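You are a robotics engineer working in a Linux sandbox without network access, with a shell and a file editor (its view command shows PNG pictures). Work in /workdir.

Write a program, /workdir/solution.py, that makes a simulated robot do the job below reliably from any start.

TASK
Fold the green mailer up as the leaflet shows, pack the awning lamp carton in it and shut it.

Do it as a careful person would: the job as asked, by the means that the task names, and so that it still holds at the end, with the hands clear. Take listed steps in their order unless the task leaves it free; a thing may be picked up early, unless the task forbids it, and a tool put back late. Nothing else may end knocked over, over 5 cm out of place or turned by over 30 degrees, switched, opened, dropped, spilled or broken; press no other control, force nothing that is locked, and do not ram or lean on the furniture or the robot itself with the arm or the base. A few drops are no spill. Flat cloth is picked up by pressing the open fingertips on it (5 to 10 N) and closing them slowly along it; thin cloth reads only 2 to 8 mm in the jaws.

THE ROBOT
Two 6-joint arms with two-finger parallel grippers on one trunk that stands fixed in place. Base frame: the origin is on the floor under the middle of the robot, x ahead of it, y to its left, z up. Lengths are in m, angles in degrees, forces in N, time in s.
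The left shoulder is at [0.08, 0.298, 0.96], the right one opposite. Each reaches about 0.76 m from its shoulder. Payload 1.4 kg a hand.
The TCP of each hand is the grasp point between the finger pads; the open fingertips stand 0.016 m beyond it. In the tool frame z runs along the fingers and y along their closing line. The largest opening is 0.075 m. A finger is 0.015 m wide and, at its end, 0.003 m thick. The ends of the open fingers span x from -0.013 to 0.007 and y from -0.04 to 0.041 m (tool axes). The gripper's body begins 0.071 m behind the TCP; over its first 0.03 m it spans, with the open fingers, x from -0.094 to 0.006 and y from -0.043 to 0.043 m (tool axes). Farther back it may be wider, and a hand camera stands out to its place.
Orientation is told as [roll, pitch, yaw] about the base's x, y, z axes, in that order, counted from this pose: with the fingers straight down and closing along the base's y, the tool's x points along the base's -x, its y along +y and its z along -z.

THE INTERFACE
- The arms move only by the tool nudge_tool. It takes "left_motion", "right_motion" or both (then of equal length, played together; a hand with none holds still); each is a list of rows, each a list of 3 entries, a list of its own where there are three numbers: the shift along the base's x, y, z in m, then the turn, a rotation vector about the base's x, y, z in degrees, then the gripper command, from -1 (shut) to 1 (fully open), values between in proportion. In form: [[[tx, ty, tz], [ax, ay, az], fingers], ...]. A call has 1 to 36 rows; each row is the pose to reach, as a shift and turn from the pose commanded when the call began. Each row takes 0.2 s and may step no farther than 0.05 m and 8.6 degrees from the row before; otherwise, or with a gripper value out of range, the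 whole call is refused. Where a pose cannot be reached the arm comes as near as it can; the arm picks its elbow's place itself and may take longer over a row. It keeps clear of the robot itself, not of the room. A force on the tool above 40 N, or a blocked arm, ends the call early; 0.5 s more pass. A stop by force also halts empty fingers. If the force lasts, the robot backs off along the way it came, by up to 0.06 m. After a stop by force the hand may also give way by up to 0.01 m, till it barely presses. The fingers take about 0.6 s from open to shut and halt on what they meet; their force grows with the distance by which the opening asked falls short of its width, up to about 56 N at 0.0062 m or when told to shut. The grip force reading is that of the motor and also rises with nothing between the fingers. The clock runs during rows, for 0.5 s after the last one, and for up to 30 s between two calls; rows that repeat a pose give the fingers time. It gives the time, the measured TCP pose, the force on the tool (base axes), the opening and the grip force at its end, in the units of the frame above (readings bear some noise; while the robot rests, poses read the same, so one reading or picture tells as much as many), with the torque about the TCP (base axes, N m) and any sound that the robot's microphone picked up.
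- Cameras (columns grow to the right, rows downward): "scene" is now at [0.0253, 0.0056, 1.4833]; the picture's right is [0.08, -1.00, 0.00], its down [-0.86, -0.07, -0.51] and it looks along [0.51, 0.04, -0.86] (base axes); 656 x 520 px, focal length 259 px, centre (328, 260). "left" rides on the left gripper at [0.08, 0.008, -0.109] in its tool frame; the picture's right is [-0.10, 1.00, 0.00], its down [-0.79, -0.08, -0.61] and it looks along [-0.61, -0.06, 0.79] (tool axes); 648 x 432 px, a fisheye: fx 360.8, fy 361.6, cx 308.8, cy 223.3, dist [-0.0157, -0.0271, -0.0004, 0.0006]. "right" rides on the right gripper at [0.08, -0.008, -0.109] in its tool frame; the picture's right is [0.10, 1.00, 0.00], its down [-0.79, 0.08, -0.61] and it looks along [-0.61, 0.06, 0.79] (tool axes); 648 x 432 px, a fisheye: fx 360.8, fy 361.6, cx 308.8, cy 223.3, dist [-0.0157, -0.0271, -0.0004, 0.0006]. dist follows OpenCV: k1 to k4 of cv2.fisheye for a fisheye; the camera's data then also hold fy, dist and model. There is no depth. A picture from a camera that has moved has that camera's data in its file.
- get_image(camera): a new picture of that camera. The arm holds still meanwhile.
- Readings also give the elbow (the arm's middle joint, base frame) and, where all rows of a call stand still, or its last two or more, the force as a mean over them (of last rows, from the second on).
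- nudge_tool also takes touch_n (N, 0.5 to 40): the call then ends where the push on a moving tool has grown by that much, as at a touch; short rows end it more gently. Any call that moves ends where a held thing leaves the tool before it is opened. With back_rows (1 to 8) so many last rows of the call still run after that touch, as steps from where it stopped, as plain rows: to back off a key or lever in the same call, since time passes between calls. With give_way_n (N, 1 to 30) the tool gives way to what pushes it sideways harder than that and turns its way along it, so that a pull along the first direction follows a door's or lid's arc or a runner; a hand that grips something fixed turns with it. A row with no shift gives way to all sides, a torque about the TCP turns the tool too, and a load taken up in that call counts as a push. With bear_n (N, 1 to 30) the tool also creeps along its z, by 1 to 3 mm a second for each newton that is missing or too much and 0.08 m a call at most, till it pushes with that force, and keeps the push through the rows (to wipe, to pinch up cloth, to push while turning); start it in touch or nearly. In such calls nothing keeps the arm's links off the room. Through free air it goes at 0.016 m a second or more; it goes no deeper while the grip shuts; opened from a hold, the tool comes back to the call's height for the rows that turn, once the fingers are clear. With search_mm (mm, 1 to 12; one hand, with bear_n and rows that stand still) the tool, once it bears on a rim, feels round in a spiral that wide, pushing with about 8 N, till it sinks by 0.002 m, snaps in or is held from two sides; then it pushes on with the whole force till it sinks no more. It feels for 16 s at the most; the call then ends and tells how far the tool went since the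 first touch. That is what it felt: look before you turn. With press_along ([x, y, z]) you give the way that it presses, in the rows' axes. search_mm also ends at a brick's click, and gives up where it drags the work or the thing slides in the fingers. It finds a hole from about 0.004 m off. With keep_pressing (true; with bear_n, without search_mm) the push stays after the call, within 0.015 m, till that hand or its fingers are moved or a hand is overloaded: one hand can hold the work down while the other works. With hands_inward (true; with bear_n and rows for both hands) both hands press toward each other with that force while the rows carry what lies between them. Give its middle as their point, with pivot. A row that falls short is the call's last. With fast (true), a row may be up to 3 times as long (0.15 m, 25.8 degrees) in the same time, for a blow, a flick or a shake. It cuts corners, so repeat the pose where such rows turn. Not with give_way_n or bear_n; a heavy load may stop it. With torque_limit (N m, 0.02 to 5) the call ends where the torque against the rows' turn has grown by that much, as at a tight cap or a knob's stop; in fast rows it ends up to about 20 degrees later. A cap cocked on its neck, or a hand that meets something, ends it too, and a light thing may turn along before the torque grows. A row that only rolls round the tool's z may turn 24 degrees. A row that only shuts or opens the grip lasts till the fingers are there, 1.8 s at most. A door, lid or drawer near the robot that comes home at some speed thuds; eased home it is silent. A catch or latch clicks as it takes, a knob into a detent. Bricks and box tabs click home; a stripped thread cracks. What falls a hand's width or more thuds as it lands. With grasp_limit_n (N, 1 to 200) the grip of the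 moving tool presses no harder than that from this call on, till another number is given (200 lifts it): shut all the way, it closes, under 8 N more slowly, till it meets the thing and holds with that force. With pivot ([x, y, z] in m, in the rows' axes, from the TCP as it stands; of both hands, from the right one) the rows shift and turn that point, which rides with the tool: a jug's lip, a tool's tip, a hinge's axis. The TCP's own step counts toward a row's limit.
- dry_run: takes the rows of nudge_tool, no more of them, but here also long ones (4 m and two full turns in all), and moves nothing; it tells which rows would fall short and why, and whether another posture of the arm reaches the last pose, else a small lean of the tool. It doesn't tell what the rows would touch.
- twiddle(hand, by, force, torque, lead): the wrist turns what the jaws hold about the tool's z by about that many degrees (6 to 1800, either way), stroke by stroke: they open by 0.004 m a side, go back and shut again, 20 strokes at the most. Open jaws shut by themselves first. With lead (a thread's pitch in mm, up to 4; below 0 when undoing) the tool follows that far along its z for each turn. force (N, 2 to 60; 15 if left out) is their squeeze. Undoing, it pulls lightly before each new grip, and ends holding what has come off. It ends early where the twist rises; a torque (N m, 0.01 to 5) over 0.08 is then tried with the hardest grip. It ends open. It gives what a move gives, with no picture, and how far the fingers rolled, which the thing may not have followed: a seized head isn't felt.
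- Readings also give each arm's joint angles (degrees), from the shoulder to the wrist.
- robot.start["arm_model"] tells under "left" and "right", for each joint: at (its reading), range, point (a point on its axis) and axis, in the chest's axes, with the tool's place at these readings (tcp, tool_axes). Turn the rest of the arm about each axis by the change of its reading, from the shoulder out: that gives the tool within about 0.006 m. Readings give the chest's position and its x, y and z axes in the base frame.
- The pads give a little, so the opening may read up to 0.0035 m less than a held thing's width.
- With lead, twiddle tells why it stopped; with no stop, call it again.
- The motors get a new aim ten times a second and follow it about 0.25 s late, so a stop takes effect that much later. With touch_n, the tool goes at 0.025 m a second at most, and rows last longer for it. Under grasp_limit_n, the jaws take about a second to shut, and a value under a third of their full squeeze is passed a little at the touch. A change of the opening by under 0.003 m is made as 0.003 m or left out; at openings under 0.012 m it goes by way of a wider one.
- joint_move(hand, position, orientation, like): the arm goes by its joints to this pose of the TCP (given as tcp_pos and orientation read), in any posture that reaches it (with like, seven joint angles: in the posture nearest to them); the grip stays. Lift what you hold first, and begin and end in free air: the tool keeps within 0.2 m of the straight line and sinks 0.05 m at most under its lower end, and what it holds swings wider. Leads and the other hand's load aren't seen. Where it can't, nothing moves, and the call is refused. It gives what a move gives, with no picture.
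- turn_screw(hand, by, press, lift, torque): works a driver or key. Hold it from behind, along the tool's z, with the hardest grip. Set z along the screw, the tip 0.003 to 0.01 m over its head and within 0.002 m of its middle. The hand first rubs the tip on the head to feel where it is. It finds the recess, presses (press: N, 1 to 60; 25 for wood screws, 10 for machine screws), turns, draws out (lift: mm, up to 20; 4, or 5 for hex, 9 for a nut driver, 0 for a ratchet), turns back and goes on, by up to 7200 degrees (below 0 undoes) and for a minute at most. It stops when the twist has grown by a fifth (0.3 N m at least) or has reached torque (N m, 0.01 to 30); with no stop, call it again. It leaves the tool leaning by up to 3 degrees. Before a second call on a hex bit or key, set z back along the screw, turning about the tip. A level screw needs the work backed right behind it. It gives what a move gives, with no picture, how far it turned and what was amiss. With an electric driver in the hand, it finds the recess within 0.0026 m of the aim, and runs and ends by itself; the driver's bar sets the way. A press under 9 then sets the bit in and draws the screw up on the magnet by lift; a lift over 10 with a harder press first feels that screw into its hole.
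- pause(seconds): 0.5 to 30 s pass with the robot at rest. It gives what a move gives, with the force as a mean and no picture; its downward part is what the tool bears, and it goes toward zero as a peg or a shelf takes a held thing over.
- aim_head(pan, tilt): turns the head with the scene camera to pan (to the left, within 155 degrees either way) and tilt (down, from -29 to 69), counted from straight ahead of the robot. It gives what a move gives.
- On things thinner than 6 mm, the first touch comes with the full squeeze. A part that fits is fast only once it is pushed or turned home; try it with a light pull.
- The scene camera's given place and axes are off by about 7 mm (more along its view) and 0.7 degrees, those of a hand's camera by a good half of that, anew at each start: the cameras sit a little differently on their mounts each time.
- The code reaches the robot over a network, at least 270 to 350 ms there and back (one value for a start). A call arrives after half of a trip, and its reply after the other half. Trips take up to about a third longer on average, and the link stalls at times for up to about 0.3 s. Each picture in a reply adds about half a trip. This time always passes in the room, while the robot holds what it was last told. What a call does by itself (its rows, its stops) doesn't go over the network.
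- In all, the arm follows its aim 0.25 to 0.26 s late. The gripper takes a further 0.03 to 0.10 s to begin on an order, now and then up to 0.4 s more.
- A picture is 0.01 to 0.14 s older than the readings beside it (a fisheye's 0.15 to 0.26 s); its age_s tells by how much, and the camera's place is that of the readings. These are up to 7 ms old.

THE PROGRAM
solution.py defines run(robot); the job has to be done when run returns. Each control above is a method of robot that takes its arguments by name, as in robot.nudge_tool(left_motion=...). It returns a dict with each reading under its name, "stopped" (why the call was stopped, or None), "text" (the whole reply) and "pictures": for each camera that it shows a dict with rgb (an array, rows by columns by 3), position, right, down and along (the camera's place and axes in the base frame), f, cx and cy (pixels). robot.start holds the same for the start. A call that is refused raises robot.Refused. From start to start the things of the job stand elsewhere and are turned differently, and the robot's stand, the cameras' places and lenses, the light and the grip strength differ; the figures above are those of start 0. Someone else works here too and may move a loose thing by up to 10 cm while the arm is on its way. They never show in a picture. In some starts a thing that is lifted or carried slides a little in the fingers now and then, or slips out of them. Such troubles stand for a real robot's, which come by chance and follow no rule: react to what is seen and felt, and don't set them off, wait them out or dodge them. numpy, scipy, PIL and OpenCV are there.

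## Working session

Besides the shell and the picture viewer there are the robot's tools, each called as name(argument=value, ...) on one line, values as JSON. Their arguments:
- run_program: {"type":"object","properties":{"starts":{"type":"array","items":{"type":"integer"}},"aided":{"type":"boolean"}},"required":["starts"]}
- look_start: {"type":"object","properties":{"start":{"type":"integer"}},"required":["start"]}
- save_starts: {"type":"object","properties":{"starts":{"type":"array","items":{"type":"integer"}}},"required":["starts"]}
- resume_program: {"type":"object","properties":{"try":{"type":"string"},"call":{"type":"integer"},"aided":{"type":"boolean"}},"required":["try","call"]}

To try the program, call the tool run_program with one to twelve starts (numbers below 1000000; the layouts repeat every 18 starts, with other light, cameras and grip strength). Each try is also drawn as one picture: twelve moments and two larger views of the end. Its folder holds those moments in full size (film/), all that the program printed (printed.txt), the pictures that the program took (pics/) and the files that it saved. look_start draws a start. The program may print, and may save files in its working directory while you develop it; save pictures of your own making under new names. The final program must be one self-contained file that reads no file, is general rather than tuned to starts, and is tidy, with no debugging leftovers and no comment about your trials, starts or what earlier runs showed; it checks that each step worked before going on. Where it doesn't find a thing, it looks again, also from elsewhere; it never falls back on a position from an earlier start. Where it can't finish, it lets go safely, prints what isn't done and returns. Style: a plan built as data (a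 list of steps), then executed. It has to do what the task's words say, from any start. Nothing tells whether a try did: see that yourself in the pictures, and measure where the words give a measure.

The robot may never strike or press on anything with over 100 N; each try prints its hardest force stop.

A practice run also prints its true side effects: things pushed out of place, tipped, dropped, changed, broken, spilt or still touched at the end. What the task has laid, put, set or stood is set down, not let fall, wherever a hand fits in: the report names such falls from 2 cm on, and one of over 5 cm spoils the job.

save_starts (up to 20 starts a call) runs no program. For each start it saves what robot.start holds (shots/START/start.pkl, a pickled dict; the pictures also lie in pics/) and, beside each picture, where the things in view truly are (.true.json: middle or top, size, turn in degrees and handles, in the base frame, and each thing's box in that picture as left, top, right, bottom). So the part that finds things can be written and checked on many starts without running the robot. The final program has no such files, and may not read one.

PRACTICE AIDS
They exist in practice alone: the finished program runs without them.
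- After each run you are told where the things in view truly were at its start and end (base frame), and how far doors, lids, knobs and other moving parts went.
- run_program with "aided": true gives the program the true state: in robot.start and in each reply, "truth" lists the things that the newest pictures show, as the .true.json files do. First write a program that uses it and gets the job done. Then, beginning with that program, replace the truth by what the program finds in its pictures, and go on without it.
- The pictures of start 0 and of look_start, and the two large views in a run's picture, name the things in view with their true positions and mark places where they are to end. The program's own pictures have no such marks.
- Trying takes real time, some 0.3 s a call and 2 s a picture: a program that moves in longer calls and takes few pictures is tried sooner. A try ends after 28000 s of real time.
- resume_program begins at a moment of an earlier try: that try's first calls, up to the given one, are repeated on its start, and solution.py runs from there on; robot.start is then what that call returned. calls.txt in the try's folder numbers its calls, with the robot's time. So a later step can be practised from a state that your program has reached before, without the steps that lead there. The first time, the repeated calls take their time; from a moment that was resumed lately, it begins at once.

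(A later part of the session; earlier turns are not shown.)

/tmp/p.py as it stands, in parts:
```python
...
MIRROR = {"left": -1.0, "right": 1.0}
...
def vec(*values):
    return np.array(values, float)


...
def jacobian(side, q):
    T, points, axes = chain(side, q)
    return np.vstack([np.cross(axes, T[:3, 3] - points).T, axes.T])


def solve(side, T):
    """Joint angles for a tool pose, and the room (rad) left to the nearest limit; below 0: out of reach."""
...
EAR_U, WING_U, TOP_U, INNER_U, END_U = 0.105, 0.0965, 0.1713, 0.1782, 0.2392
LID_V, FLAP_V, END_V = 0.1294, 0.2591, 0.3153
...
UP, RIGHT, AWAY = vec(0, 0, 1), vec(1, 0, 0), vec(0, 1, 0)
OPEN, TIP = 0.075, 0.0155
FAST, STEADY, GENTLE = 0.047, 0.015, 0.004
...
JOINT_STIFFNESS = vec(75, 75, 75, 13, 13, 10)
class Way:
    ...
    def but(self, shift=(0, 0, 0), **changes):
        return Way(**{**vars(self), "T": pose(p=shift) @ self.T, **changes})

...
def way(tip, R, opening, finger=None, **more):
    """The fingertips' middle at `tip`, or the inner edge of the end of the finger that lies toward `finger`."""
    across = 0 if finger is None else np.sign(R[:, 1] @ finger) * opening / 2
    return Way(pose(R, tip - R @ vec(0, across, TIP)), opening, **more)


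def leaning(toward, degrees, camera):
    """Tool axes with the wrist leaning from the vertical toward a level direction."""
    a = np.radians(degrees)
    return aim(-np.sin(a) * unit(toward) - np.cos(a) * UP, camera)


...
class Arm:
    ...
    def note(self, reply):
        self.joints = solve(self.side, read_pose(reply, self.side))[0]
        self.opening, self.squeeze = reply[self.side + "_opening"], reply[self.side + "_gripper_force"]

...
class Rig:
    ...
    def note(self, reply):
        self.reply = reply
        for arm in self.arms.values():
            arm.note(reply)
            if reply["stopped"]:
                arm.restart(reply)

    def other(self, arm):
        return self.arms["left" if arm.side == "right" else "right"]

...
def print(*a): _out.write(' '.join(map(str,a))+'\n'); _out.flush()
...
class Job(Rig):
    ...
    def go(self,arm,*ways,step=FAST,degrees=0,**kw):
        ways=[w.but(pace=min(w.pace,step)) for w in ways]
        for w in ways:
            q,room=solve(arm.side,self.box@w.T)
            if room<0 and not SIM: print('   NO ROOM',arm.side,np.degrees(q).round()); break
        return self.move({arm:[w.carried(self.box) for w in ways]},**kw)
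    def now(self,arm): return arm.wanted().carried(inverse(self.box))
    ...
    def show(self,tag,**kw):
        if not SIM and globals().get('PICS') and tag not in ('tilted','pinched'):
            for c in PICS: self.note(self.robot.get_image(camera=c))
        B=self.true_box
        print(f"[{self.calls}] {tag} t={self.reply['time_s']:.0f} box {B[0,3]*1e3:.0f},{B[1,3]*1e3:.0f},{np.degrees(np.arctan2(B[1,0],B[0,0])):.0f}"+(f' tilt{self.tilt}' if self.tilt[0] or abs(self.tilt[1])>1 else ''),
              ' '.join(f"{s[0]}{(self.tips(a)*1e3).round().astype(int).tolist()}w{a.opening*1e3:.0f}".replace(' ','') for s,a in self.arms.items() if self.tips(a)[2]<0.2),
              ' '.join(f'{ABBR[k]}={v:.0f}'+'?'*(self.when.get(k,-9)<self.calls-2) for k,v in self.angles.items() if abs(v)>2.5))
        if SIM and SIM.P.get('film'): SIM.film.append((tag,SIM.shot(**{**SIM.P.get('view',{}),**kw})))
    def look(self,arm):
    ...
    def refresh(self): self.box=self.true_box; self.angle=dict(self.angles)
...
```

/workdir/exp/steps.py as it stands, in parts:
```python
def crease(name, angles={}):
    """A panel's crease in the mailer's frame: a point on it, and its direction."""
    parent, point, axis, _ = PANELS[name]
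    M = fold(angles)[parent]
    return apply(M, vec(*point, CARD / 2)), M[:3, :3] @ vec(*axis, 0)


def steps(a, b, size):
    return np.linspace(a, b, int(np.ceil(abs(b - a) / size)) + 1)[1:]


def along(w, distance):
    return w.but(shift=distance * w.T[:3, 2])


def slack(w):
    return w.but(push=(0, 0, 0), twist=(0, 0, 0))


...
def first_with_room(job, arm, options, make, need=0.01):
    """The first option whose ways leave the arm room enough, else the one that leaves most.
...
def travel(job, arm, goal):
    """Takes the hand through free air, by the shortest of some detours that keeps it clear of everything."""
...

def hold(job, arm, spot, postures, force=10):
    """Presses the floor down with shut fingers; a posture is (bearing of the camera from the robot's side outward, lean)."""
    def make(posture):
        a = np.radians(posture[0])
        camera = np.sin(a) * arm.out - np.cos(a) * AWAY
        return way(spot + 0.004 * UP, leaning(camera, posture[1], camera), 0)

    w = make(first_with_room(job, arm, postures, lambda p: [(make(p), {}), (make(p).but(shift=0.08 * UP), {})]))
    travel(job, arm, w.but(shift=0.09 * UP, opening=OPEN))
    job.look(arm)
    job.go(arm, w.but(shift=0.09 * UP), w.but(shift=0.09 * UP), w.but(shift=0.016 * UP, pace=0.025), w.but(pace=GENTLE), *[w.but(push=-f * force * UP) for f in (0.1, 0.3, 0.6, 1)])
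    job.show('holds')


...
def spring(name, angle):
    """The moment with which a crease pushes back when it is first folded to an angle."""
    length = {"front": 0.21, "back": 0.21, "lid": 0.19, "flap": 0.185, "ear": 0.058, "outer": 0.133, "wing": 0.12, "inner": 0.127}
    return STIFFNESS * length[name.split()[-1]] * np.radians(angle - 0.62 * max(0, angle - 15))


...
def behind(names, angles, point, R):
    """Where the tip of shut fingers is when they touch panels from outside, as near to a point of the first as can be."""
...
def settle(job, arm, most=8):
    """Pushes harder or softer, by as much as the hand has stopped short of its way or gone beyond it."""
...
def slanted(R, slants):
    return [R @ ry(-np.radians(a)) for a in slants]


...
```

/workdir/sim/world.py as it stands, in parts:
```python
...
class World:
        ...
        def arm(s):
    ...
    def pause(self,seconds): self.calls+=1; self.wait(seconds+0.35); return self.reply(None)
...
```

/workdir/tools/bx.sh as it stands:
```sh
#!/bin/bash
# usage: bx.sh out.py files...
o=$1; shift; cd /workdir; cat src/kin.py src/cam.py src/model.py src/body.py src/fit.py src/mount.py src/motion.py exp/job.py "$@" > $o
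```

```bash
cd /workdir && cat sim/world.py sim/run.py && cat exp/x2.py exp/m1.py exp/x1.py && cat src/body.py
```

```text
"""Stand-in for the robot and the mailer, for developing motions."""
import pickle,json,os,copy,mujoco
from scipy.spatial import ConvexHull
for f in ['kin','cam','model','body']: exec(open(f'/workdir/src/{f}.py').read())
KP=vec(75,75,75,13,13,10); BAND=np.radians([0.4,0.88,0.95,1.05,0.95,1.0])
LONG={'front':'front wall','back':'back wall','lid':'lid','flap':'tuck flap'}
for s in SIDES: LONG.update({s+' front ear':s+' front ear',s+' back ear':s+' back ear',s+' outer':s+' outer wall',s+' top':s+' wall top',s+' inner':s+' inner wall',s+' wing':s+' lid wing'})
LENGTH={'front':.21,'back':.21,'lid':.193,'flap':.185,'ear':.058,'outer':.133,'top':.127,'inner':.127,'wing':.12}
def S(a): return ' '.join(f'{x:.6g}' for x in np.ravel(a))
def slab(rows): return np.array([(x,y,z) for z,x0,x1,y0,y1 in rows for x in (x0,x1) for y in (y0,y1)])
def boxv(c,h): return np.array(c)+np.array([(a,b,d) for a in(-1,1) for b in(-1,1) for d in(-1,1)])*h
def cyl(a,b,r,n=10):
    a,b=vec(*a),vec(*b); R=aim(b-a,(0.3,0.9,0.2)); ring=np.array([R@vec(np.cos(t),np.sin(t),0)*r for t in np.arange(n)*2*np.pi/n]); return np.vstack([a+ring,b+ring])
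FINGER=[slab([(0.016,-.0076,.006,0,.0025),(-.0111,-.026,.006,0,.0073)]),slab([(-.0111,-.026,.006,.0002,.0073),(-.033,-.045,.006,.0008,.016)]),slab([(-.033,-.045,.006,.0008,.016),(-.055,-.075,.006,.001,.025),(-.07,-.094,.006,.001,.027)])]
def layout(i):
    T={}
    for c in ['scene','left','right']:
        for t in json.load(open(f'/workdir/shots/{i%18}/pics/000_{c}.true.json'))['things']: T[t['name']]=t
    return T
class World:
    class Refused(Exception): pass
    def __init__(self,start,aided=True,seed=None,place=None,angles={},**par):
        rng=self.rng=np.random.default_rng(start if seed is None else seed); self.aided=aided
        P=self.P=dict(k=rng.uniform(.8,1.4),mu_f=rng.uniform(.7,1.0),mu_c=rng.uniform(.45,.6),mu_t=.5,neg=-130,limit=175,sett=rng.uniform(.56,.6),offs=1.0,imp=10,noslip=0,click=12,mass=0.48); P.update(par)
        self.start0=pickle.load(open(f'/workdir/shots/{start%18}/start.pkl','rb')); L=layout(start)
        m=L['green mailer']; x,y,yaw=place or (*m['centre'][:2],m['yaw']); self.meshes=[]; self.look={}
        def geom(name,V,colour,attr): self.meshes.append(f'<mesh name="{name}" vertex="{S(V)}"/>'); self.look[name]=(V,colour); return f'<geom name="{name}" type="mesh" mesh="{name}" {attr}/>'
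        def panel(n):
            parent,pt,ax,outline=PANELS[n]; o=np.array(outline); V=np.array([(*p,z) for p in o for z in (0,CARD)])
            area=abs(np.sum(o[:,0]*np.roll(o[:,1],-1)-o[:,1]*np.roll(o[:,0],-1)))/2
            j=f'<joint name="{n}" pos="{S((*pt,CARD/2))}" axis="{S((*ax,0))}" range="{P["neg"]} {P["limit"]}" armature="2e-5" solreflimit="0.005 1" solimpfriction="0.99 0.99 0.001"/>' if parent else '<freejoint name="floor"/>'
            at='' if parent else f'pos="{x} {y} 0.7401" euler="0 0 {yaw}"'
            return f'<body name="{n}" {at}>'+j+geom(n,V,(62,128,78),f'mass="{area*P["mass"]}" friction="{P["mu_c"]}" contype="1" conaffinity="1"')+''.join(panel(c) for c in PANELS if PANELS[c][0]==n)+'</body>'
        def arm(s):
            bit=2 if s=='left' else 4; A=f'contype="{bit}" conaffinity="{7-bit}" mass="0.001" priority="1" friction="0.5"'; dark=(38,38,40); k=[0]
            def g(V,a=A,c=dark): k[0]+=1; return geom(f'{s}{k[0]}',V,c,a)
            def J(i,pos,ax,mass): return f'<body name="{s}L{i}" pos="{S(pos)}" gravcomp="1"><inertial pos="0 0 0" mass="{mass}" diaginertia="1e-3 1e-3 1e-3"/><joint name="{s}J{i}" axis="{ax}" armature="{0.05 if i<3 else 0.01}" damping="{KP[i]*0.09}" frictionloss="{KP[i]*BAND[i]}" solimpfriction="0.999 0.999 0.001" solreffriction="0.005 1"/>'
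            F=''.join(f'<body name="{s}F{i}" gravcomp="1"><inertial pos="0 0 0" mass="0.05" diaginertia="2e-5 2e-5 2e-5"/><joint name="{s}F{i}" type="slide" axis="0 {sg} 0" range="-0.002 0.0375" armature="0.3" damping="30"/>'+''.join(g(V*(1,sg,1),A.replace('"0.5"',f'"{P["mu_f"]} 0.003" condim="4"')) for V in FINGER)+'</body>' for i,sg in enumerate((1,-1)))
            hand=g(boxv((-.044,0,-.08),(.05,.043,.01)))+g(cyl((-.044,0,-.09),(-.044,0,-.195),.03))+g(boxv((-.083,0,-.101),(.014,.012,.011)))+g(boxv((.035,0,-.119),(.05,.006,.005)))+g(boxv((.092,-.008*MIRROR[s],-.121),(.011,.011,.011)))
            return (J(0,arm_base(s),'0 0 1',1)+J(1,(.02,0,0),'0 1 0',1)+g(cyl((0,0,0),(0,0,.264),.04),'contype="0" conaffinity="0"',(230,225,220))+J(2,(0,0,.264),'0 1 0',.8)+g(cyl((0,0,0),(.22,0,.05),.035),A,(230,225,220))
                +J(3,(.245,0,.06),'0 1 0',.5)+g(cyl((0,-.035,0),(0,.035,0),.03))+g(cyl((.04,0,-.074),(.092,0,-.074),.029))+J(4,(0,0,-.074),'-1 0 0',.3)+J(5,(0,0,0),'0 0 -1',.3)
                +f'<body name="{s}T" pos="{S(DOWN@WRIST_TO_TCP)}" quat="0 0 1 0" gravcomp="1"><inertial pos="-0.04 0 -0.1" mass="0.3" diaginertia="5e-4 5e-4 5e-4"/>'+hand+F+'</body>'*7)
        def loose(n,t,half,mass,col): return f'<body name="{n}" pos="{t["centre"][0]} {t["centre"][1]} {0.7435+half[2]}" euler="0 0 {t["yaw"]}"><freejoint name="{n}"/>'+geom(n,boxv((0,0,0),half),col,f'mass="{mass}" friction="0.5"')+'</body>'
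        things=loose('carton',L['awning lamp carton'],(.065,.026,.016),.08,(225,200,60))
        if 'drill bit' in L: things+=loose('bit',L['drill bit'],(.052,.003,.003),.02,(90,70,40))
        self.look['table']=(boxv((.5,.05,.72),(.42,.7,.02)),(205,168,120)); self.look['platform']=(boxv((-.05,0,.825),(.195,.42,.027)),(50,50,52))
        bodies=panel('floor')+arm('left')+arm('right')
        xml=f'''<mujoco><option timestep="0.002" cone="elliptic" impratio="{P['imp']}" integrator="implicitfast" noslip_iterations="{P['noslip']}"><flag multiccd="enable"/></option>
<default><geom solref="0.005 1" solimp="0.95 0.99 0.001"/></default><asset>{''.join(self.meshes)}</asset><worldbody><geom name="table" type="plane" size="2 2 0.1" pos="0 0 0.74" friction="{P['mu_t']}"/>{bodies}{things}</worldbody>
<contact>{''.join(f'<exclude body1="{s} outer" body2="{s} inner"/>' for s in SIDES)}</contact>
<equality>{''.join(f'<joint joint1="{s}F0" joint2="{s}F1" solref="0.005 1" solimp="0.99 0.999 0.001"/>' for s in SIDES)}</equality>
<actuator>{''.join(f'<position joint="{s}J{i}" kp="{KP[i]}"/>' for s in SIDES for i in range(6))}{''.join(f'<position joint="{s}F{i}" kp="18000" forcelimited="true" forcerange="-56 56"/>' for s in SIDES for i in range(2))}</actuator></mujoco>'''
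        m=self.m=mujoco.MjModel.from_xml_string(xml); d=self.d=mujoco.MjData(m)
        self.names=[n for n in PANELS if n!='floor']; self.jid=np.array([m.joint(n).id for n in self.names]); self.qa=m.jnt_qposadr[self.jid]; da=m.jnt_dofadr[self.jid]
        self.K=np.array([LENGTH[n.split()[-1]] for n in self.names])*P['k']; m.jnt_stiffness[self.jid]=self.K; m.dof_damping[da]=self.K*0.03; m.dof_frictionloss[da]=self.K*np.radians(P.get('band',2.5))
        self.set=np.zeros(len(self.names)); self.latched={s:False for s in SIDES}
        for n,a in angles.items(): i=self.names.index(n); d.qpos[self.qa[i]]=self.set[i]=np.radians(a)
        self.aq={s:m.joint(s+'J0').qposadr[0] for s in SIDES}; self.cmd={}; self.aim={}; self.goal={}; self.grip={}; self.limit={}; self.gpos={}; self.dq={}; self.wob={}; self.mount={}; self.camerr={}
        for k,s in enumerate(SIDES):
            self.dq[s]=np.radians(rng.normal(0,1,6)*[1,.7,.9,1.8,2.5,3])*P['offs']; self.wob[s]=rng.normal(0,1,(6,6))*np.radians(.25)*P['offs']
            self.cmd[s]=read_pose(self.start0,s); q=self.q0=solve(s,self.cmd[s])[0]; self.aim[s]=q.copy(); self.goal[s]=q.copy(); d.qpos[self.aq[s]:self.aq[s]+6]=q+self.off(s,q); d.qpos[self.aq[s]+6:self.aq[s]+8]=.0375
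            self.grip[s]=self.gpos[s]=.075; self.limit[s]=56
            self.mount[s]=inverse(self.cmd[s])@View(self.start0['pictures'][s]).T; self.camerr[s]=pose(turn(rng.normal(0,.004,3)*P['offs']),rng.normal(0,.002,3)*P['offs'])
        self.camerr['scene']=pose(turn(rng.normal(0,.007,3)*P['offs']),rng.normal(0,.004,3)*P['offs']); self.head=list(self.start0['head pan, tilt']); self.sceneT=View(self.start0['pictures']['scene']).T
        self.events=[]; self.film=[]; self.rays={}; self.calls=0; self.hard=0; self.touched=set(); self.sound=[]; self.ontick=None; self.peak=np.zeros(len(self.names))
        self.planes={}
        for n,(V,c) in self.look.items(): e=np.unique(ConvexHull(V).equations.round(6),axis=0); self.planes[n]=(e,V.mean(0),np.linalg.norm(V-V.mean(0),axis=1).max(),vec(*c))
        self.wait(0.3); self.d.time=0; self.origin={n:self.body(n) for n in ('carton','bit') if n in self.look}
        self.start=self.reply(None); self.start['pictures']={c:self.picture(c) for c in ('scene','left','right')}
    def off(self,s,q): return self.dq[s]+self.wob[s]@np.sin(q)
    def body(self,n): b=self.d.body(n); return pose(b.xmat.reshape(3,3),b.xpos)
    def q(self,s): t=self.d.qpos[self.aq[s]:self.aq[s]+6]; return t-self.off(s,t-self.dq[s])
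    def opening(self,s): return float(self.d.qpos[self.aq[s]+6:self.aq[s]+8].sum())
    def angles(self): return dict(zip(self.names,np.degrees(self.d.qpos[self.qa])))
    def tick(self):
        m,d=self.m,self.d; th=d.qpos[self.qa]; y=np.radians(15); c=self.P['sett']; self.peak=np.maximum(self.peak,th)
        self.set=np.where(th>y,np.maximum(self.set,c*(th-y)),np.where(th<-y,np.minimum(self.set,c*(th+y)),self.set))
        back=np.radians(18); self.set=np.where(self.set>0,np.minimum(self.set,np.maximum(th+back,0)),np.maximum(self.set,np.minimum(th-back,0)))
        m.qpos_spring[self.qa]=self.set
        for k,s in enumerate(SIDES):
            ii=[self.names.index(f'{s} {n}') for n in ('outer','top','inner')]; a=np.degrees(th[ii])
            if not self.latched[s] and abs(a[0]-90)<self.P['click'] and abs(a.sum()-270)<self.P['click']*.7: self.latched[s]=True; m.jnt_stiffness[self.jid[ii]]=8; self.sound.append('click'); self.note(s+' click')
            if self.latched[s]: m.qpos_spring[self.qa[ii]]=np.pi/2
            self.aim[s]+=(self.goal[s]-self.aim[s])*0.13; d.ctrl[6*k:6*k+6]=self.aim[s]+self.off(s,self.aim[s])
            lim=self.limit[s]; w=self.opening(s); want=self.grip[s]-(0.0062 if self.grip[s]<1e-4 else 0); rate=0.02*(0.125 if lim>=56 or want>self.gpos[s] else 0.075 if lim>=8 else 0.025)
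            self.gpos[s]=max(self.gpos[s]+np.clip(want-self.gpos[s],-rate,rate),w-0.0065); d.ctrl[12+2*k:14+2*k]=self.gpos[s]/2; m.actuator_forcerange[12+2*k:14+2*k]=(-min(lim,56),56)
        mujoco.mj_step(m,d,10)
        if self.ontick: self.ontick(self)
    def wait(self,t):
        for _ in range(int(round(t/0.02))): self.tick()
    def note(self,t): self.events.append(f'{self.d.time:.0f}s call {self.calls}: {t}')
    def wrench(self,s): q=self.q(s); J=jacobian(s,q); return -np.linalg.solve(J@J.T+1e-5*np.eye(6),J@(KP*(self.aim[s]-q)))
    def load(self,s):
        mujoco.mj_rnePostConstraint(self.m,self.d); b=self.m.body(s+'L0').id; return float(np.linalg.norm(self.d.cfrc_ext[b:b+9,3:].sum(0)))
    def contacts(self):
        out={}; f=np.zeros(6)
        for i,c in enumerate(self.d.contact):
            a,b=sorted((self.m.geom(c.geom1).name,self.m.geom(c.geom2).name)); mujoco.mj_contactForce(self.m,self.d,i,f)
            if f[0]>0.02: out[a,b]=out.get((a,b),0)+f[0]
        return out
    def reply(self,stopped,text=''):
        r=dict(stopped=stopped,text=text+' '.join(self.sound),time_s=round(self.d.time,1)); self.sound=[]; r['head pan, tilt']=list(self.head)
        for k,s in enumerate(SIDES):
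            q=self.q(s); T=forward(s,q); W=self.wrench(s); g=MIRROR[s]; a=np.degrees(q)
            r.update({s+'_tcp_pos':T[:3,3].round(4).tolist(),s+'_orientation':Rotation.from_matrix(T[:3,:3]@DOWN).as_euler('xyz',degrees=True).round(1).tolist(),s+'_wrist_force':W[:3].round(1).tolist(),s+'_moment':W[3:].round(2).tolist(),
                s+'_opening':round(max(0,self.opening(s)),4),s+'_gripper_force':round(max(0,-self.d.actuator_force[12+2*k]),1),s+'_joint angles':np.round([g*a[0],a[1],0,a[2]+90,a[3]+90,g*a[4]+90,g*a[5]],1).tolist()})
        if self.aided:
            def thing(n,T,h): return dict(name=n,centre=apply(T,(0,0,h)).tolist(),yaw=np.degrees(np.arctan2(T[1,0],T[0,0])),tilt=round(np.degrees(np.arccos(min(1,T[2,2])))))
            r['truth']=[thing('green mailer',self.body('floor'),CARD/2),thing('awning lamp carton',self.body('carton'),0)]+[dict(name='green mailer '+LONG[n],now=round(a,1)) for n,a in self.angles().items()]
        r['pictures']={}; return r
    def shortfall(self,P,G):
        Q={}
        for s in SIDES:
            Q[s],room=solve(s,P[s])
            if room<-0.003: return Q,f'{s}: out of reach {np.degrees(Q[s]).round()}'
        B={s:balls(s,Q[s],G[s]) for s in SIDES}
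        for s in SIDES:
            if body_clearance(s,B[s])<0: return Q,f"{s}: the arm would meet the robot's body"
        return Q,('the arm would meet the other arm' if arm_clearance(B['left'],B['right'])<-0.005 else None)
    def nudge_tool(self,left_motion=None,right_motion=None,grasp_limit_n=None):
        M={s:r for s,r in zip(SIDES,(left_motion,right_motion)) if r}; n=len(next(iter(M.values()))); self.calls+=1
        assert 1<=n<=36 and all(len(r)==n for r in M.values())
        C=dict(self.cmd); rows={s:[pose(turn(np.radians(a))@C[s][:3,:3],C[s][:3,3]+t) for t,a,g in r] for s,r in M.items()}
        for s in M:
            for A,B in zip([C[s]]+rows[s],rows[s]):
                dd,a=gap(A,B)
                if dd>0.0501 or a>np.radians(8.61): raise self.Refused('row too long')
            if any(abs(g)>1 for _,_,g in M[s]): raise self.Refused('gripper value')
            if grasp_limit_n: self.limit[s]=grasp_limit_n
        self.wait(0.18); stopped=None; text=''
        for i in range(n):
            P={s:rows[s][i] if s in M else C[s] for s in SIDES}; only=all(gap(P[s],self.cmd[s])[0]<1e-6 and gap(P[s],self.cmd[s])[1]<1e-5 for s in M); changed=False
            for s in M: g=(M[s][i][2]+1)*0.0375; changed|=abs(g-self.grip[s])>1e-4; self.grip[s]=g
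            Q,why=self.shortfall(P,{s:self.opening(s) for s in SIDES})
            if why:
                if not text: text=f'out of reach, approached as far as the arm can: row {i+1} ({why}) '; self.note(text)
                Q={s:np.clip(Q[s],JOINT_LOW,JOINT_HIGH) if 'reach' in why and s in Q else self.goal[s] for s in SIDES}
            A=dict(self.goal); self.cmd=P; steps=max(10,int(max(np.abs(Q[s]-A[s]).max() for s in M)/0.025))
            for k in range(steps+(80 if only and changed else 0)):
                if k>=steps and all(abs(self.d.qvel[self.m.joint(s+'F0').dofadr[0]])<0.003 for s in M): break
                for s in M: self.goal[s]=A[s]+(Q[s]-A[s])*min(1,(k+1)/steps)
                self.tick()
                if k%5==4:
                    for s in M:
                        F=self.load(s); lag=gap(forward(s,self.aim[s]),forward(s,self.q(s)))[0]; slow=np.abs(self.d.qvel[self.m.joint(s+'J0').dofadr[0]:][:6]).max()<0.2; self.hard=max(self.hard,F)
                        if F>38 or (slow and lag>0.078): stopped=f'stopped in row {i+1} ({s} hand): force {F:.0f} N, lag {lag:.3f}'
                    if stopped: break
            if stopped:
                self.note(stopped)
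                for s in SIDES: self.goal[s]=self.q(s); self.cmd[s]=forward(s,self.goal[s])
                break
        self.wait(0.5); r=self.reply(stopped,text+(stopped or '')); self.wait(0.18); return r
    def pause(self,seconds): self.calls+=1; self.wait(seconds+0.35); return self.reply(None)
    def aim_head(self,pan,tilt):
        self.calls+=1; H=lambda p,t: pose(rz(np.radians(p))@ry(np.radians(t)),(0,0,1.51)); self.sceneT=H(pan,tilt)@inverse(H(*self.head))@self.sceneT; self.head=[pan,tilt]; self.wait(1); return self.reply(None)
    def get_image(self,camera): self.calls+=1; self.wait(0.25); r={k:v for k,v in self.reply(None).items() if k in('truth','text','stopped')}; r['pictures']={camera:self.picture(camera)}; self.wait(0.25); return r
    def picture(self,c):
        p=dict(self.start0['pictures'][c]); T=self.sceneT if c=='scene' else forward(c,self.q(c))@self.mount[c]; p.update(position=T[:3,3],right=T[:3,0],down=T[:3,1],along=T[:3,2])
        if c not in self.rays: h,w=p['rgb'].shape[:2]; self.rays[c]=View(p).rays(np.dstack(np.meshgrid(np.arange(w),np.arange(h)))).astype(np.float32)
        if self.P.get('blind'): p['rgb']=p['rgb']*0; return p
        p['rgb']=self.render((T if c=='scene' else self.body(c+'T')@self.mount[c])@self.camerr[c],self.rays[c],hide=(c+'10',c+'11') if c!='scene' else ()); return p
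    def render(self,T,rays,hide=()):
        h,w=rays.shape[:2]; D=rays.reshape(-1,3); depth=np.full(len(D),9,np.float32); img=np.full((len(D),3),150,np.float32); sun=unit((-.3,.35,1))
        coarse=rays[4::8,4::8]; cell=(np.minimum(np.arange(h)//8,coarse.shape[0]-1)[:,None]*coarse.shape[1]+np.minimum(np.arange(w)//8,coarse.shape[1]-1)).ravel(); coarse=coarse.reshape(-1,3)
        def cast(d,n,b):
            a=d@n.T; t=b/np.where(np.abs(a)<1e-9,1e-9,a); enter=np.where(a<0,t,-9); k=enter.argmax(1); t0=enter[np.arange(len(k)),k]; return t0,k,(t0<np.where(a>=0,t,9).min(1))&(t0>0.004)
        for name,(e,c,r,col) in self.planes.items():
            if name in hide: continue
            B=np.eye(4) if name in('table','platform') else self.body(self.m.body(self.m.geom(name).bodyid[0]).name); C=inverse(B)@T
            n=(e[:,:3]@C[:3,:3]).astype(np.float32); b=(-e[:,3]-e[:,:3]@C[:3,3]).astype(np.float32); far=np.linalg.norm(c-C[:3,3])+r
            fat=b+np.float32(far*0.03); idx=np.flatnonzero((cast(coarse,n,fat)[2]|(fat.min()>-0.005))[cell])
            if not len(idx): continue
            t,k,hit=cast(D[idx],n,b); hit&=t<depth[idx]; N=e[:,:3]@B[:3,:3].T
            depth[idx[hit]]=t[hit]; img[idx[hit]]=(col*(0.55+0.45*np.maximum(N@sun,0)+0.1*N[:,0]**2)[:,None])[k[hit]]
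        return np.clip(cv2.GaussianBlur(img.reshape(h,w,3),(0,0),0.7),0,255).astype(np.uint8)
    def shot(self,eye=(-.35,-.45,.4),size=(330,250),f=420,at=(0,0.03,0.05)):
        B=self.body('floor'); B=pose(rz(np.arctan2(B[1,0],B[0,0])),(B[0,3],B[1,3],.74)); e=apply(B,eye); R=aim(apply(B,at)-e,(0,0,-1))@rz(-np.pi/2)
        X,Y=np.meshgrid(np.arange(size[0])-size[0]/2,np.arange(size[1])-size[1]/2); rays=np.dstack([X/f,Y/f,np.ones_like(X)]); rays/=np.linalg.norm(rays,axis=2,keepdims=True)
        return self.render(pose(R,e),rays.astype(np.float32),hide=('platform','left12','left13','right12','right13'))
"""usage: run.py prog.py start [k=v ...]"""
import sys,time,os
sys.path[:0]=['/workdir/sim','/workdir/tools']
from world import *
from mont import montage
def trial(prog,start,out=None,extra={},**par):
    W=World(start,**par); out=out or f'/tmp/sim{start}'; os.makedirs(out,exist_ok=True); src=open(prog).read(); os.chdir(out)
    G={'SIM':W,**extra}; exec(compile(src,prog,'exec'),G); W.job=G['run'](W); return W,G
if __name__=='__main__':
    par={k:eval(v) for k,v in (a.split('=',1) for a in sys.argv[3:])}; t=time.time(); par.setdefault('film',1); par.setdefault('blind',1); keep=par.pop('keep',20)
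    W,G=trial(os.path.abspath(sys.argv[1]),int(sys.argv[2]),**par)
    print(open('log.txt').read()); print('sim',round(W.d.time),'real',round(time.time()-t),{k:round(v,2) for k,v in W.P.items() if k in('k','mu_f','mu_c','sett')})
    if W.film: montage([f for _,f in W.film][-keep:],'/workdir/out/film.png',cols=4,labels=[l for l,_ in W.film][-keep:])
PICS=('scene',)
def main(job):
    L=job.arms['left']; R=job.arms['right']; o=L.out; m=-1; across=[(b,l) for l in (25,35,45) for b in (90,70,50,30)]
    def do(*ks):
        for f,*args in ks: print('==',f.__name__,args[0].side); f(job,*args)
    do((park,R),(pry,L,'left wing',o*WING_U+0.205*AWAY,o,0.0542,-AWAY),
       (hold,R,-0.03*o+0.05*AWAY,across),
       (sweep,L,'left wing',(m*0.135,0.205),(m*0.150,0.205),slanted(leaning(o,40,-AWAY),range(0,41,4)),168),(let_go,R),
       (hold,R,-0.04*o-0.025*AWAY,[(b,l) for l in (35,45) for b in (90,70,50)]),
       (crank,L,165),(let_go,R))
def plan(job):
    s='left' if job.box[1,3]>0 else 'right'; s=job.memo.setdefault('side',s); L=job.arms[s]; R=job.other(L); o=L.out; m=MIRROR[s]; t=R.side
    across=[(b,l) for l in (25,35,45) for b in (90,70,50,30)]
    def flap(a): g=MIRROR[a.side]; return (sweep,a,a.side+' outer',(g*0.158,-0.03),(g*0.238,-0.03),slanted(leaning(a.out,40,-AWAY),range(8,41,4)),92,(a.side+' top',a.side+' inner'))
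    def front_ear(a): g=MIRROR[a.side]; return (sweep,a,a.side+' front ear',(g*0.148,-0.1),(g*0.166,-0.1),[leaning(a.out,l,a.out) for l in (35,25,15)],138)
    def pry_flap(a): return (pry,a,a.side+' inner',a.out*INNER_U-0.04*AWAY,a.out,0.061,-AWAY,range(12,41,4))
    return [(park,R),
      (pry,L,s+' back ear',o*EAR_U+0.093*AWAY,o,0.0624,-AWAY),
      (hold,R,-0.05*o-0.015*AWAY,across),
      (sweep,L,s+' back ear',(m*0.147,0.093),(m*0.1665,0.093),slanted(leaning(o,40,-AWAY),range(0,41,4)),138),
      (raise_back,L,False),(let_go,R),(park,R),
      (drag,L,place_at(0.385,np.clip(job.box[1,3],-0.2,0.2),-90)),
      (pry,L,'front',0.04*o-HALF_V*AWAY,-AWAY,0.0629,-o,(0,)), pry_flap(L),
      (hold,R,-0.06*o+0.02*AWAY,across),
      (sweep,L,'front',(m*0.04,-0.109),(m*0.04,-0.1285),[leaning(-AWAY,l,-o) for l in (35,25,15,10,5)],138),
      front_ear(L), flap(L), (let_go,R),(park,L), pry_flap(R), (park,R),
      (hold,L,0.06*o-0.035*AWAY,[(0,8),(0,15)]),
      front_ear(R),
      (sweep,R,t+' back ear',(-m*0.147,0.105),(-m*0.1665,0.105),slanted(leaning(-o,45,-AWAY),range(20,41,4)),138),
      flap(R),(stand_back,R),(let_go,L),(roll,L),
      (unpinch,R),(park,R),(hold,L,0.06*o-0.035*AWAY,[(0,8)]),(roll,R)]
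def main(job):
    P=plan(job); a,b=globals().get('RANGE',(0,99))
    for k,(f,*args) in list(enumerate(P))[a:b]:
        print('==',k,f.__name__,args[0].side); f(job,*args)
PICS=('scene',)
def push_lid(job,arm,u):
    job.refresh(); R=leaning(arm.out,30,-AWAY)
    v=HALF_V+0.15/np.tan(np.radians(max(60,job.angle['back'])))
    w=way(vec(u,v-0.11,0.14),R,0); travel(job,arm,w)
    for d in (0.05,0.09,0.13):
        job.go(arm,w.but(shift=d*AWAY),step=0.02); job.show(f'lid pushed {d}')
    job.go(arm,w); job.show('lid left')
def main(job):
    x=job.box[0,3]; P=plan(job); L=job.arms['left']; R=job.arms['right']; o=L.out; m=-1; across=P[10][3]
    f0=job.robot.start['pictures']['scene']['f']; st=min(FS,key=lambda k:abs(FS[k]-f0))
    def do(*ks):
        for k in ks:
            f,*args=P[k] if isinstance(k,int) else k; print('==',k if isinstance(k,int) else '',f.__name__,args[0].side); f(job,*args)
    if abs(x-0.342)<0.004: do(*range(25),(push_lid,L,-0.08),25,26)
    elif x>0.4: do(0,8,9,(hold,R,-0.06*o+0.0*AWAY,across),(*P[11][:-1],150,(),() if st==4 else (0,30,90)),12,13,24,(park,L),(let_go,R))
    else:
        def wait():
            for i in range(3): job.note(job.robot.pause(seconds=30))
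            job.show('waited')
        do(0,1,2,3,4,(raise_back,L,wait),(let_go,R))


# An arm as balls: (frame, centre, radius). Frames: finger (y from the pad's face), tool, wrist link, forearm.
BALLS = [("finger", (0, 0.001, 0.012), 0.007), ("finger", (-0.002, 0.003, -0.009), 0.011),
         ("finger", (-0.034, 0.012, -0.036), 0.012), ("finger", (-0.087, 0.017, -0.062), 0.012),
         ("finger", (0, 0.016, -0.053), 0.012), ("tool", (-0.003, 0.036, -0.075), 0.012),
         ("tool", (-0.003, -0.036, -0.075), 0.012), ("tool", (-0.085, 0.036, -0.08), 0.012),
         ("tool", (-0.085, -0.036, -0.08), 0.012), ("tool", (-0.044, 0, -0.112), 0.033),
         ("tool", (-0.044, 0, -0.168), 0.036), ("tool", (-0.09, 0, -0.102), 0.016), ("tool", (0.012, 0, -0.116), 0.013),
         ("tool", (0.05, 0, -0.116), 0.013), ("tool", (0.089, 0, -0.12), 0.021), ("wrist", (0.074, 0, 0), 0.036),
         ("wrist", (0.071, 0, 0.025), 0.034), ("wrist", (0.005, 0, 0.072), 0.053), ("forearm", (-0.06, 0, -0.023), 0.035),
         ("forearm", (-0.13, 0, -0.035), 0.038), ("forearm", (-0.2, 0, -0.05), 0.04)]
PLATFORM = vec(-0.3, -0.436, 0.784), vec(0.158, 0.436, 0.865)
BALL_FRAME = np.array([{"wrist": 1, "forearm": 2}.get(f, 0) for f, _, _ in BALLS] + [0] * 5)
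BALL_CENTRE = np.array([c for _, c, _ in BALLS] + [vec(*c) * (1, -1, 1) for _, c, _ in BALLS[:5]])
BALL_RADIUS = np.array([r for _, _, r in BALLS + BALLS[:5]])
BALL_SPREAD = np.outer([0.5] * 5 + [0] * (len(BALLS) - 5) + [-0.5] * 5, vec(0, 1, 0))


def balls(side, q, opening):
    T, points, _ = chain(side, q)
    frames = np.array([T, pose(rz(q[0]) @ ry(q[1:4].sum()), points[4]), pose(rz(q[0]) @ ry(q[1:3].sum()), points[3])])
    F = frames[BALL_FRAME]
    return np.einsum("nij,nj->ni", F[:, :3, :3], BALL_CENTRE + opening * BALL_SPREAD) + F[:, :3, 3]


def body_clearance(side, centres):
    """Room between an arm's balls and the robot's platform and that arm's own foot."""
    outside = np.maximum(PLATFORM[0] - centres, centres - PLATFORM[1])
    platform = np.linalg.norm(np.maximum(outside, 0), axis=1) + np.minimum(outside.max(1), 0)
    foot = np.linalg.norm(centres[:, :2] - arm_base(side)[:2], axis=1) - 0.08 + 9 * (centres[:, 2] > 1.03)
    return (np.minimum(platform, foot) - BALL_RADIUS).min()


def arm_clearance(a, b):
    return (np.linalg.norm(a[:, None] - b, axis=2) - BALL_RADIUS[:, None] - BALL_RADIUS).min()
```

View /workdir/start0/pics/000_scene.png

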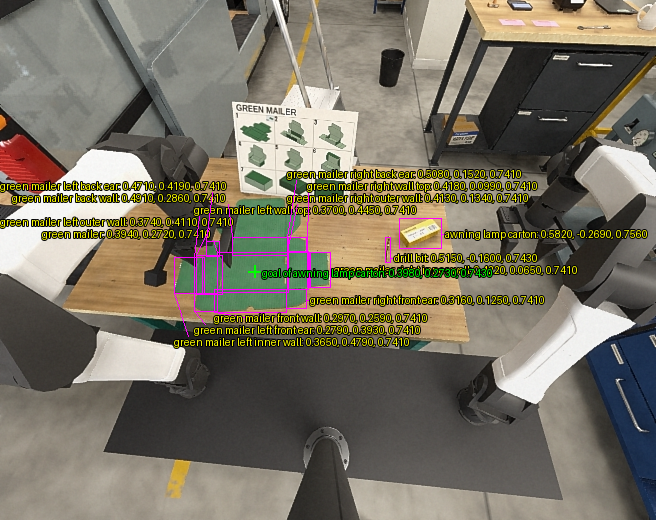

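```bash
cd /workdir
python3 - <<'E'
s=open('exp/steps.py').read()
s=s.replace('''def hold(job, arm, spot, postures, force=10):
    """Presses the floor down with shut fingers; a posture is (bearing of the camera from the robot's side outward, lean)."""''','''def hold(job, arm, spot, postures, force=10, opening=0, ahead={}):
    """Presses the floor down with the fingertips; a posture is (bearing of the camera from the robot's side outward, lean)."""''')
s=s.replace("leaning(camera, posture[1], camera), 0)\n\n    w = make(first_with_room(job, arm, postures, lambda p: [(make(p), {}), ","leaning(camera, posture[1], camera), opening)\n\n    w = make(first_with_room(job, arm, postures, lambda p: [(make(p), ahead), ")
s+='''

def scoop(job, arm, to, wait=0):
    """A finger gets under a lid wing, takes the lid up and over, and presses the back wall down on the floor."""
    job.refresh()
    name, s, helper = arm.side + " wing", MIRROR[arm.side], job.other(arm)
    pivot, axis = crease("back")

    def at(turned, R, loaded=True):
        a = np.radians(turned)
        radius = np.interp(turned, (20, 50, 90, 130, 165), (0.138, 0.115, 0.085, 0.072, 0.06))
        across = np.interp(turned, (0, 20, 50, 90), (0.138, 0.122, 0.09, 0.075))
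        normal = vec(0, -np.sin(a), np.cos(a))
        tip = pivot + vec(s * across, radius * np.cos(a), radius * np.sin(a)) - normal * np.interp(turned, (0, 90, 165), (-0.003, 0.007, 0.005))
        return way(tip, R, 0, push=loaded * normal * spring("back", turned) / radius)

    postures = [R for lean in (52, 45) for R in slanted(leaning(arm.out, lean, -AWAY), range(0, 41, 4))]
    R = postures[first_with_room(job, arm, range(len(postures)), lambda k: [
        (at(a, postures[k]).but(shift=b * arm.out), {}) for a, b in ((0, 0.02), (30, 0), (90, 0), (to, 0))], need=0.005)]
    under = at(0, R, False)
    travel(job, arm, under.but(shift=0.025 * arm.out + 0.05 * UP))
    job.look(arm)
    approach = [under.but(shift=a * arm.out + b * UP, pace=c) for a, b, c in ((0.025, 0.015, STEADY), (0.02, 0.002, GENTLE), (0, 0, 0.006))]
    job.go(arm, *approach, *[at(a, R) for a in steps(0, 25, 5)], step=STEADY)
    job.show('lifted')
    job.go(arm, *[at(a, R) for a in steps(25, 60, 5)], step=STEADY)
    job.show('60')
    job.go(arm, *[at(a, R) for a in steps(60, 128, 6)], step=STEADY)
    job.show('128')
    here = job.now(helper)
    job.go(helper, here.but(push=0.5 * here.push), slack(here), slack(here).but(shift=0.012 * UP),
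           slack(here).but(shift=0.03 * UP + 0.06 * helper.out), slack(here).but(shift=0.06 * UP + 0.22 * helper.out))
    job.show('holder gone')
    job.go(arm, *[at(a, R).but(shift=-AWAY * 0.012 * (a - 128) / 37) for a in steps(128, to, 5)], step=STEADY)
    job.show('down')
    settle(job, arm)
    job.show('settled')
    if wait:
        job.note(job.robot.pause(seconds=wait))
        job.show('waited')
    job.go(arm, *[at(a, R, False) for a in steps(to, 80, 10)], step=STEADY)
    job.go(arm, along(job.now(arm), -0.1))
    job.show('left')
'''
open('exp/steps.py','w').write(s)
E
cat > exp/x3.py <<'E'
def main(job):
    L=job.arms['left']; R=job.arms['right']; o=L.out; m=-1
    def do(*ks):
        for f,*args in ks: print('==',f.__name__,args[0].side); f(job,*args)
    do((park,R),(pry,L,'left wing',o*WING_U+0.205*AWAY,o,0.0542,-AWAY),
       (hold,R,0.0*o-0.03*AWAY,[(b,l) for l in (30,40,50) for b in (70,50,90,30)],10,0.05,{'back':105,'lid':20}),
       (scoop,L,168))
E
tools/bx.sh /tmp/p.py exp/steps.py exp/x3.py && python3 sim/run.py /tmp/p.py 13 keep=12 "view=dict(eye=(-.45,-.4,.35),at=(0,.06,.06))"
```

```text
== park right
== pry left
   option 1 of 11 0.038
[8] tilted t=14 box 306,182,-85 l[-118,201,21]w50 LW=41
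[9] pried left wing t=16 box 305,179,-86 l[-138,204,77]w75 LW=15
== hold right
   option 4 of 12 -0.013
[12] holds t=25 box 305,179,-86 l[-138,204,77]w75 r[0,-31,7]w50 LW=16
== scoop left
   option 1 of 22 0.02
[15] lifted t=35 box 305,179,-87 l[-125,192,57]w0 r[-1,-30,7]w50 back=11 lid=5 LW=48
[16] 60 t=37 box 305,178,-87 l[-97,133,94]w0 r[-1,-30,7]w50 back=16 lid=44 LW=95
[17] 128 t=40 box 305,178,-87 l[-75,14,57]w0 r[-1,-30,7]w50 lid=33 LW=57
   TEXT 18 stopped in row 1 (right hand): force 12 N, lag 0.089
[18] holder gone t=41 box 305,178,-87 l[-75,13,57]w0 r[-1,-30,7]w50 lid=33 LW=57
[19] down t=44 box 305,178,-87 l[-78,-11,7]w0 r[-1,-30,7]w50 lid=34 LW=56
   settle -10.8 mm 4.9 + 0.0 N
[19] settled t=44 box 305,178,-87 l[-78,-11,7]w0 r[-1,-30,7]w50 lid=34 LW=56
[21] left t=48 box 305,178,-87 l[-158,80,151]w0 r[-1,-30,7]w50 lid=34 LW=56

sim 49 real 6 {'k': 1.32, 'mu_f': 0.96, 'mu_c': 0.57, 'sett': 0.57}
```

View /workdir/out/film.png

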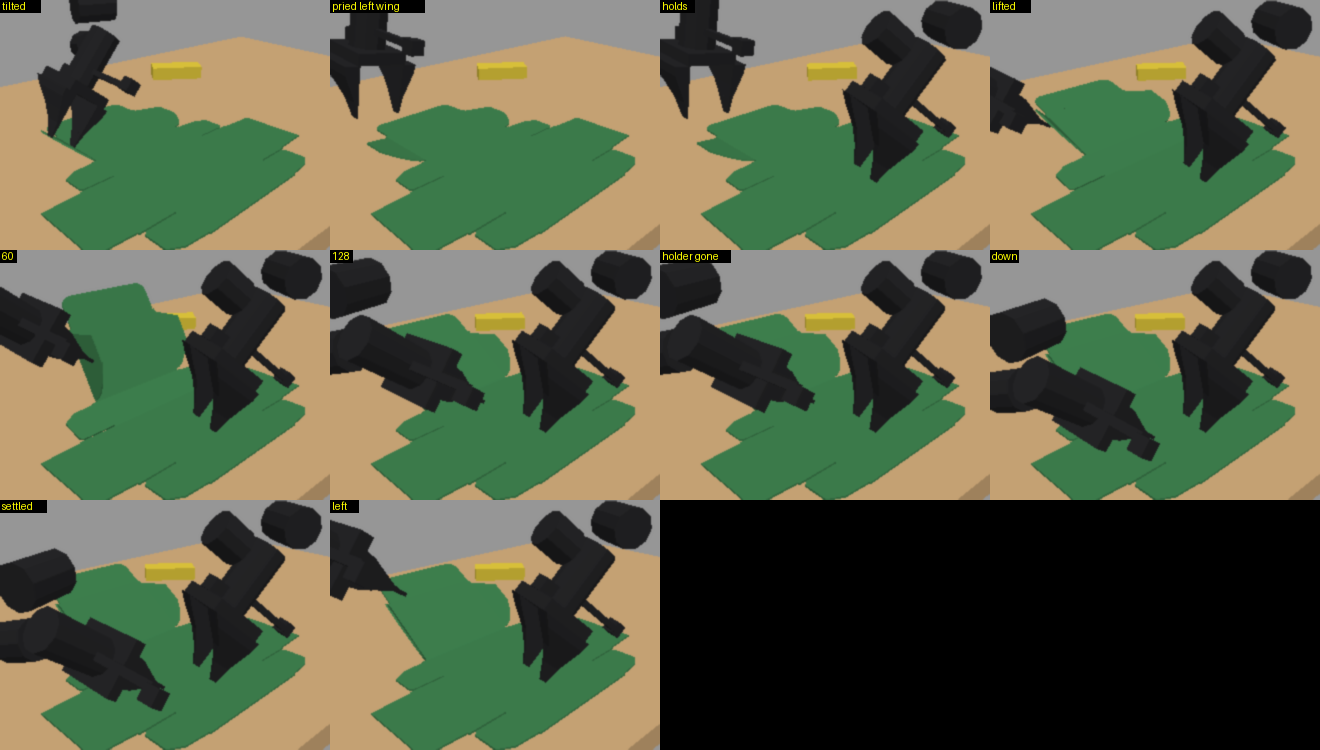

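```bash
cd /workdir && python3 - <<'E'
s=open('exp/steps.py').read()
s=s[:s.index('\n\ndef scoop(')]
s=s.replace("    travel(job, arm, w.but(shift=0.09 * UP, opening=OPEN))\n","    force = min(force, 0.055 / give(job, arm, w, UP))\n    print('   force', round(force, 1))\n    travel(job, arm, w.but(shift=0.09 * UP, opening=OPEN))\n")
s+='''

def give(job, arm, w, direction):
    """How far the soft joints let the tool yield for each newton from a direction."""
    J = jacobian(arm.side, solve(arm.side, job.box @ w.T)[0])[:3]
    return np.linalg.norm((J / JOINT_STIFFNESS) @ J.T @ job.box[:3, :3] @ direction)


def lift_lid(job, arm, to=65):
    """A finger gets under a lid wing and lifts it, which starts the back wall."""
    job.refresh()
    name, s, start = arm.side + " wing", MIRROR[arm.side], dict(job.angle)

    def angles(t):
        return {**start, "back": start["back"] + t * (to - start["back"]), "lid": start["lid"] + 0.3 * t * to, name: start[name] + 22 * t ** 0.7}

    def at(t, R):
        tip, normal = behind((name,), angles(t), vec(s * 0.134, 0.197, 0), R)
        if tip[2] < 0.004:
            tip += (0.004 - tip[2]) * (UP + arm.out * 1.2)
        return way(tip, R, 0, push=normal * 1.5 * t ** 0.5)

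    postures = [R for lean in (52, 45) for R in slanted(leaning(arm.out, lean, -AWAY), range(0, 41, 4))]
    R = postures[first_with_room(job, arm, range(len(postures)), lambda k: [
        (at(t, postures[k]).but(shift=b * arm.out), angles(t)) for t, b in ((0, 0.02), (0.5, 0), (1, 0))], need=0.005)]
    under = at(0, R)
    travel(job, arm, under.but(shift=0.025 * arm.out + 0.05 * UP))
    job.look(arm)
    approach = [under.but(shift=a * arm.out + b * UP, pace=c) for a, b, c in ((0.025, 0.015, STEADY), (0.02, 0.002, GENTLE), (0, 0, 0.006))]
    job.go(arm, *approach, *[at(t, R) for t in steps(0, 0.5, 0.07)], step=STEADY)
    job.show('half')
    job.go(arm, *[at(t, R) for t in steps(0.5, 1, 0.07)], step=STEADY)
    job.show('lifted')
    job.go(arm, *[slack(at(t, R)) for t in steps(1, 0.3, 0.15)], along(slack(at(0.3, R)), -0.01).but(shift=0.03 * arm.out), step=0.025)
    job.show('left')


def fold_back(job, arm, to, wait=0):
    """A finger gets behind the lid's crease, takes the back wall over and presses it down on the floor."""
    job.refresh()
    s, helper, start = MIRROR[arm.side], job.other(arm), dict(job.angle)
    pivot, axis = crease("back")

    def angles(wall):
        return {**start, "back": wall, "lid": start["lid"] + np.interp(wall - start["back"], (0, 60), (0, 12))}

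    def at(wall, R, loaded=True):
        point = vec(s * 0.075, LID_V + np.interp(wall, (40, 100, 140), (0.012, 0.006, -0.006)), 0)
        tip, normal = behind(("lid" if point[1] > LID_V else "back", "lid", "back"), angles(wall), point, R)
        return way(np.maximum(tip, (-1, -1, 0.004)), R, 0, push=loaded * normal * spring("back", wall) / 0.065)

    postures = [R for lean in (52, 45) for R in slanted(leaning(arm.out, lean, -AWAY), range(0, 41, 4))]
    R = postures[first_with_room(job, arm, range(len(postures)), lambda k: [
        (at(a, postures[k]).but(shift=b * arm.out), {}) for a, b in ((start["back"], 0.05), (90, 0), (to, 0))], need=0.005)]
    under = at(start["back"], R, False).but(shift=0.006 * AWAY)
    travel(job, arm, under.but(shift=0.085 * arm.out + 0.02 * UP + 0.01 * AWAY))
    job.look(arm)
    job.go(arm, under.but(shift=0.08 * arm.out + 0.003 * UP + 0.005 * AWAY, pace=0.006), under, step=STEADY)
    job.show('under')
    job.go(arm, *[at(a, R) for a in steps(start["back"], 70, 6)], step=STEADY)
    job.show('70')
    job.go(arm, *[at(a, R) for a in steps(70, 118, 6)], step=STEADY)
    job.show('118')
    here = job.now(helper)
    job.go(helper, here.but(push=0.5 * here.push), slack(here), slack(here).but(shift=0.012 * UP),
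           slack(here).but(shift=0.03 * UP + 0.06 * helper.out), slack(here).but(shift=0.06 * UP + 0.22 * helper.out))
    job.show('holder gone')
    job.go(arm, *[at(a, R).but(shift=-AWAY * 0.012 * (a - 118) / 47) for a in steps(118, to, 5)], step=STEADY)
    job.show('down')
    settle(job, arm)
    job.show('settled')
    if wait:
        job.note(job.robot.pause(seconds=wait))
        job.show('waited')
    job.go(arm, *[at(a, R, False) for a in steps(to, 80, 10)], step=STEADY)
    job.go(arm, along(job.now(arm), -0.1))
    job.show('left')
'''
open('exp/steps.py','w').write(s)
E
cat > exp/x3.py <<'E'
def main(job):
    L=job.arms['left']; R=job.arms['right']; o=L.out; m=-1
    def do(*ks):
        for f,*args in ks: print('==',f.__name__,args[0].side); f(job,*args)
    do((park,R),(pry,L,'left wing',o*WING_U+0.205*AWAY,o,0.0542,-AWAY),
       (hold,R,0.0*o-0.03*AWAY,[(b,l) for l in (30,40,50) for b in (70,50,90,30)],10,0.05,{'back':105,'lid':15}),
       (lift_lid,L),(fold_back,L,168))
E
tools/bx.sh /tmp/p.py exp/steps.py exp/x3.py && python3 sim/run.py /tmp/p.py 13 keep=12 "view=dict(eye=(-.25,.5,.35),at=(0,.06,.06))"
```

```text
== park right
== pry left
   option 1 of 11 0.038
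[8] tilted t=14 box 306,182,-85 l[-118,201,21]w50 LW=41
[9] pried left wing t=16 box 305,179,-86 l[-138,204,77]w75 LW=15
== hold right
   option 9 of 12 0.0
   force 6.7
[12] holds t=25 box 305,179,-87 l[-138,204,77]w75 r[0,-30,8]w50 LW=16
== lift_lid left
   option 1 of 22 0.019
[15] half t=35 box 305,179,-87 l[-133,161,85]w0 r[-1,-30,8]w50 back=30 lid=6 LW=37
[16] lifted t=38 box 305,179,-87 l[-131,83,122]w0 r[-1,-30,8]w50 back=65 lid=14 LW=42
[17] left t=41 box 305,179,-87 l[-173,184,62]w0 r[-1,-29,8]w50 back=23 LW=18
== fold_back left
[20] under t=46 box 305,179,-87 l[-86,159,5]w0 r[-2,-29,8]w50 back=13 lid=-7 LW=57
[21] 70 t=49 box 306,177,-88 tilt(1, 1) l[-89,112,56]w0 r[-3,-29,9]w50 back=63 lid=-37 LW=54
[22] 118 t=51 box 304,177,-87 l[-94,67,58]w0 r[-4,-28,8]w50 back=97 lid=-61 LW=51
[23] holder gone t=54 box 246,135,-80 tilt(3, 5) l[-111,116,57]w0 r[183,10,62]w50 back=49 lid=-28 LW=31 RFE=3 RO=3
[24] down t=57 box 222,104,-75 l[-130,109,6]w0 r[160,22,62]w50 back=42 lid=-32 LW=25
   settle -11.2 mm 4.5 + 0.0 N
[24] settled t=57 box 222,104,-75 l[-130,109,6]w0 r[160,22,62]w50 back=42 lid=-32 LW=25
[26] left t=61 box 250,115,-88 l[-217,139,131]w0 r[161,30,62]w50 back=43 lid=-32 LW=25

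sim 61 real 9 {'k': 1.32, 'mu_f': 0.96, 'mu_c': 0.57, 'sett': 0.57}
```

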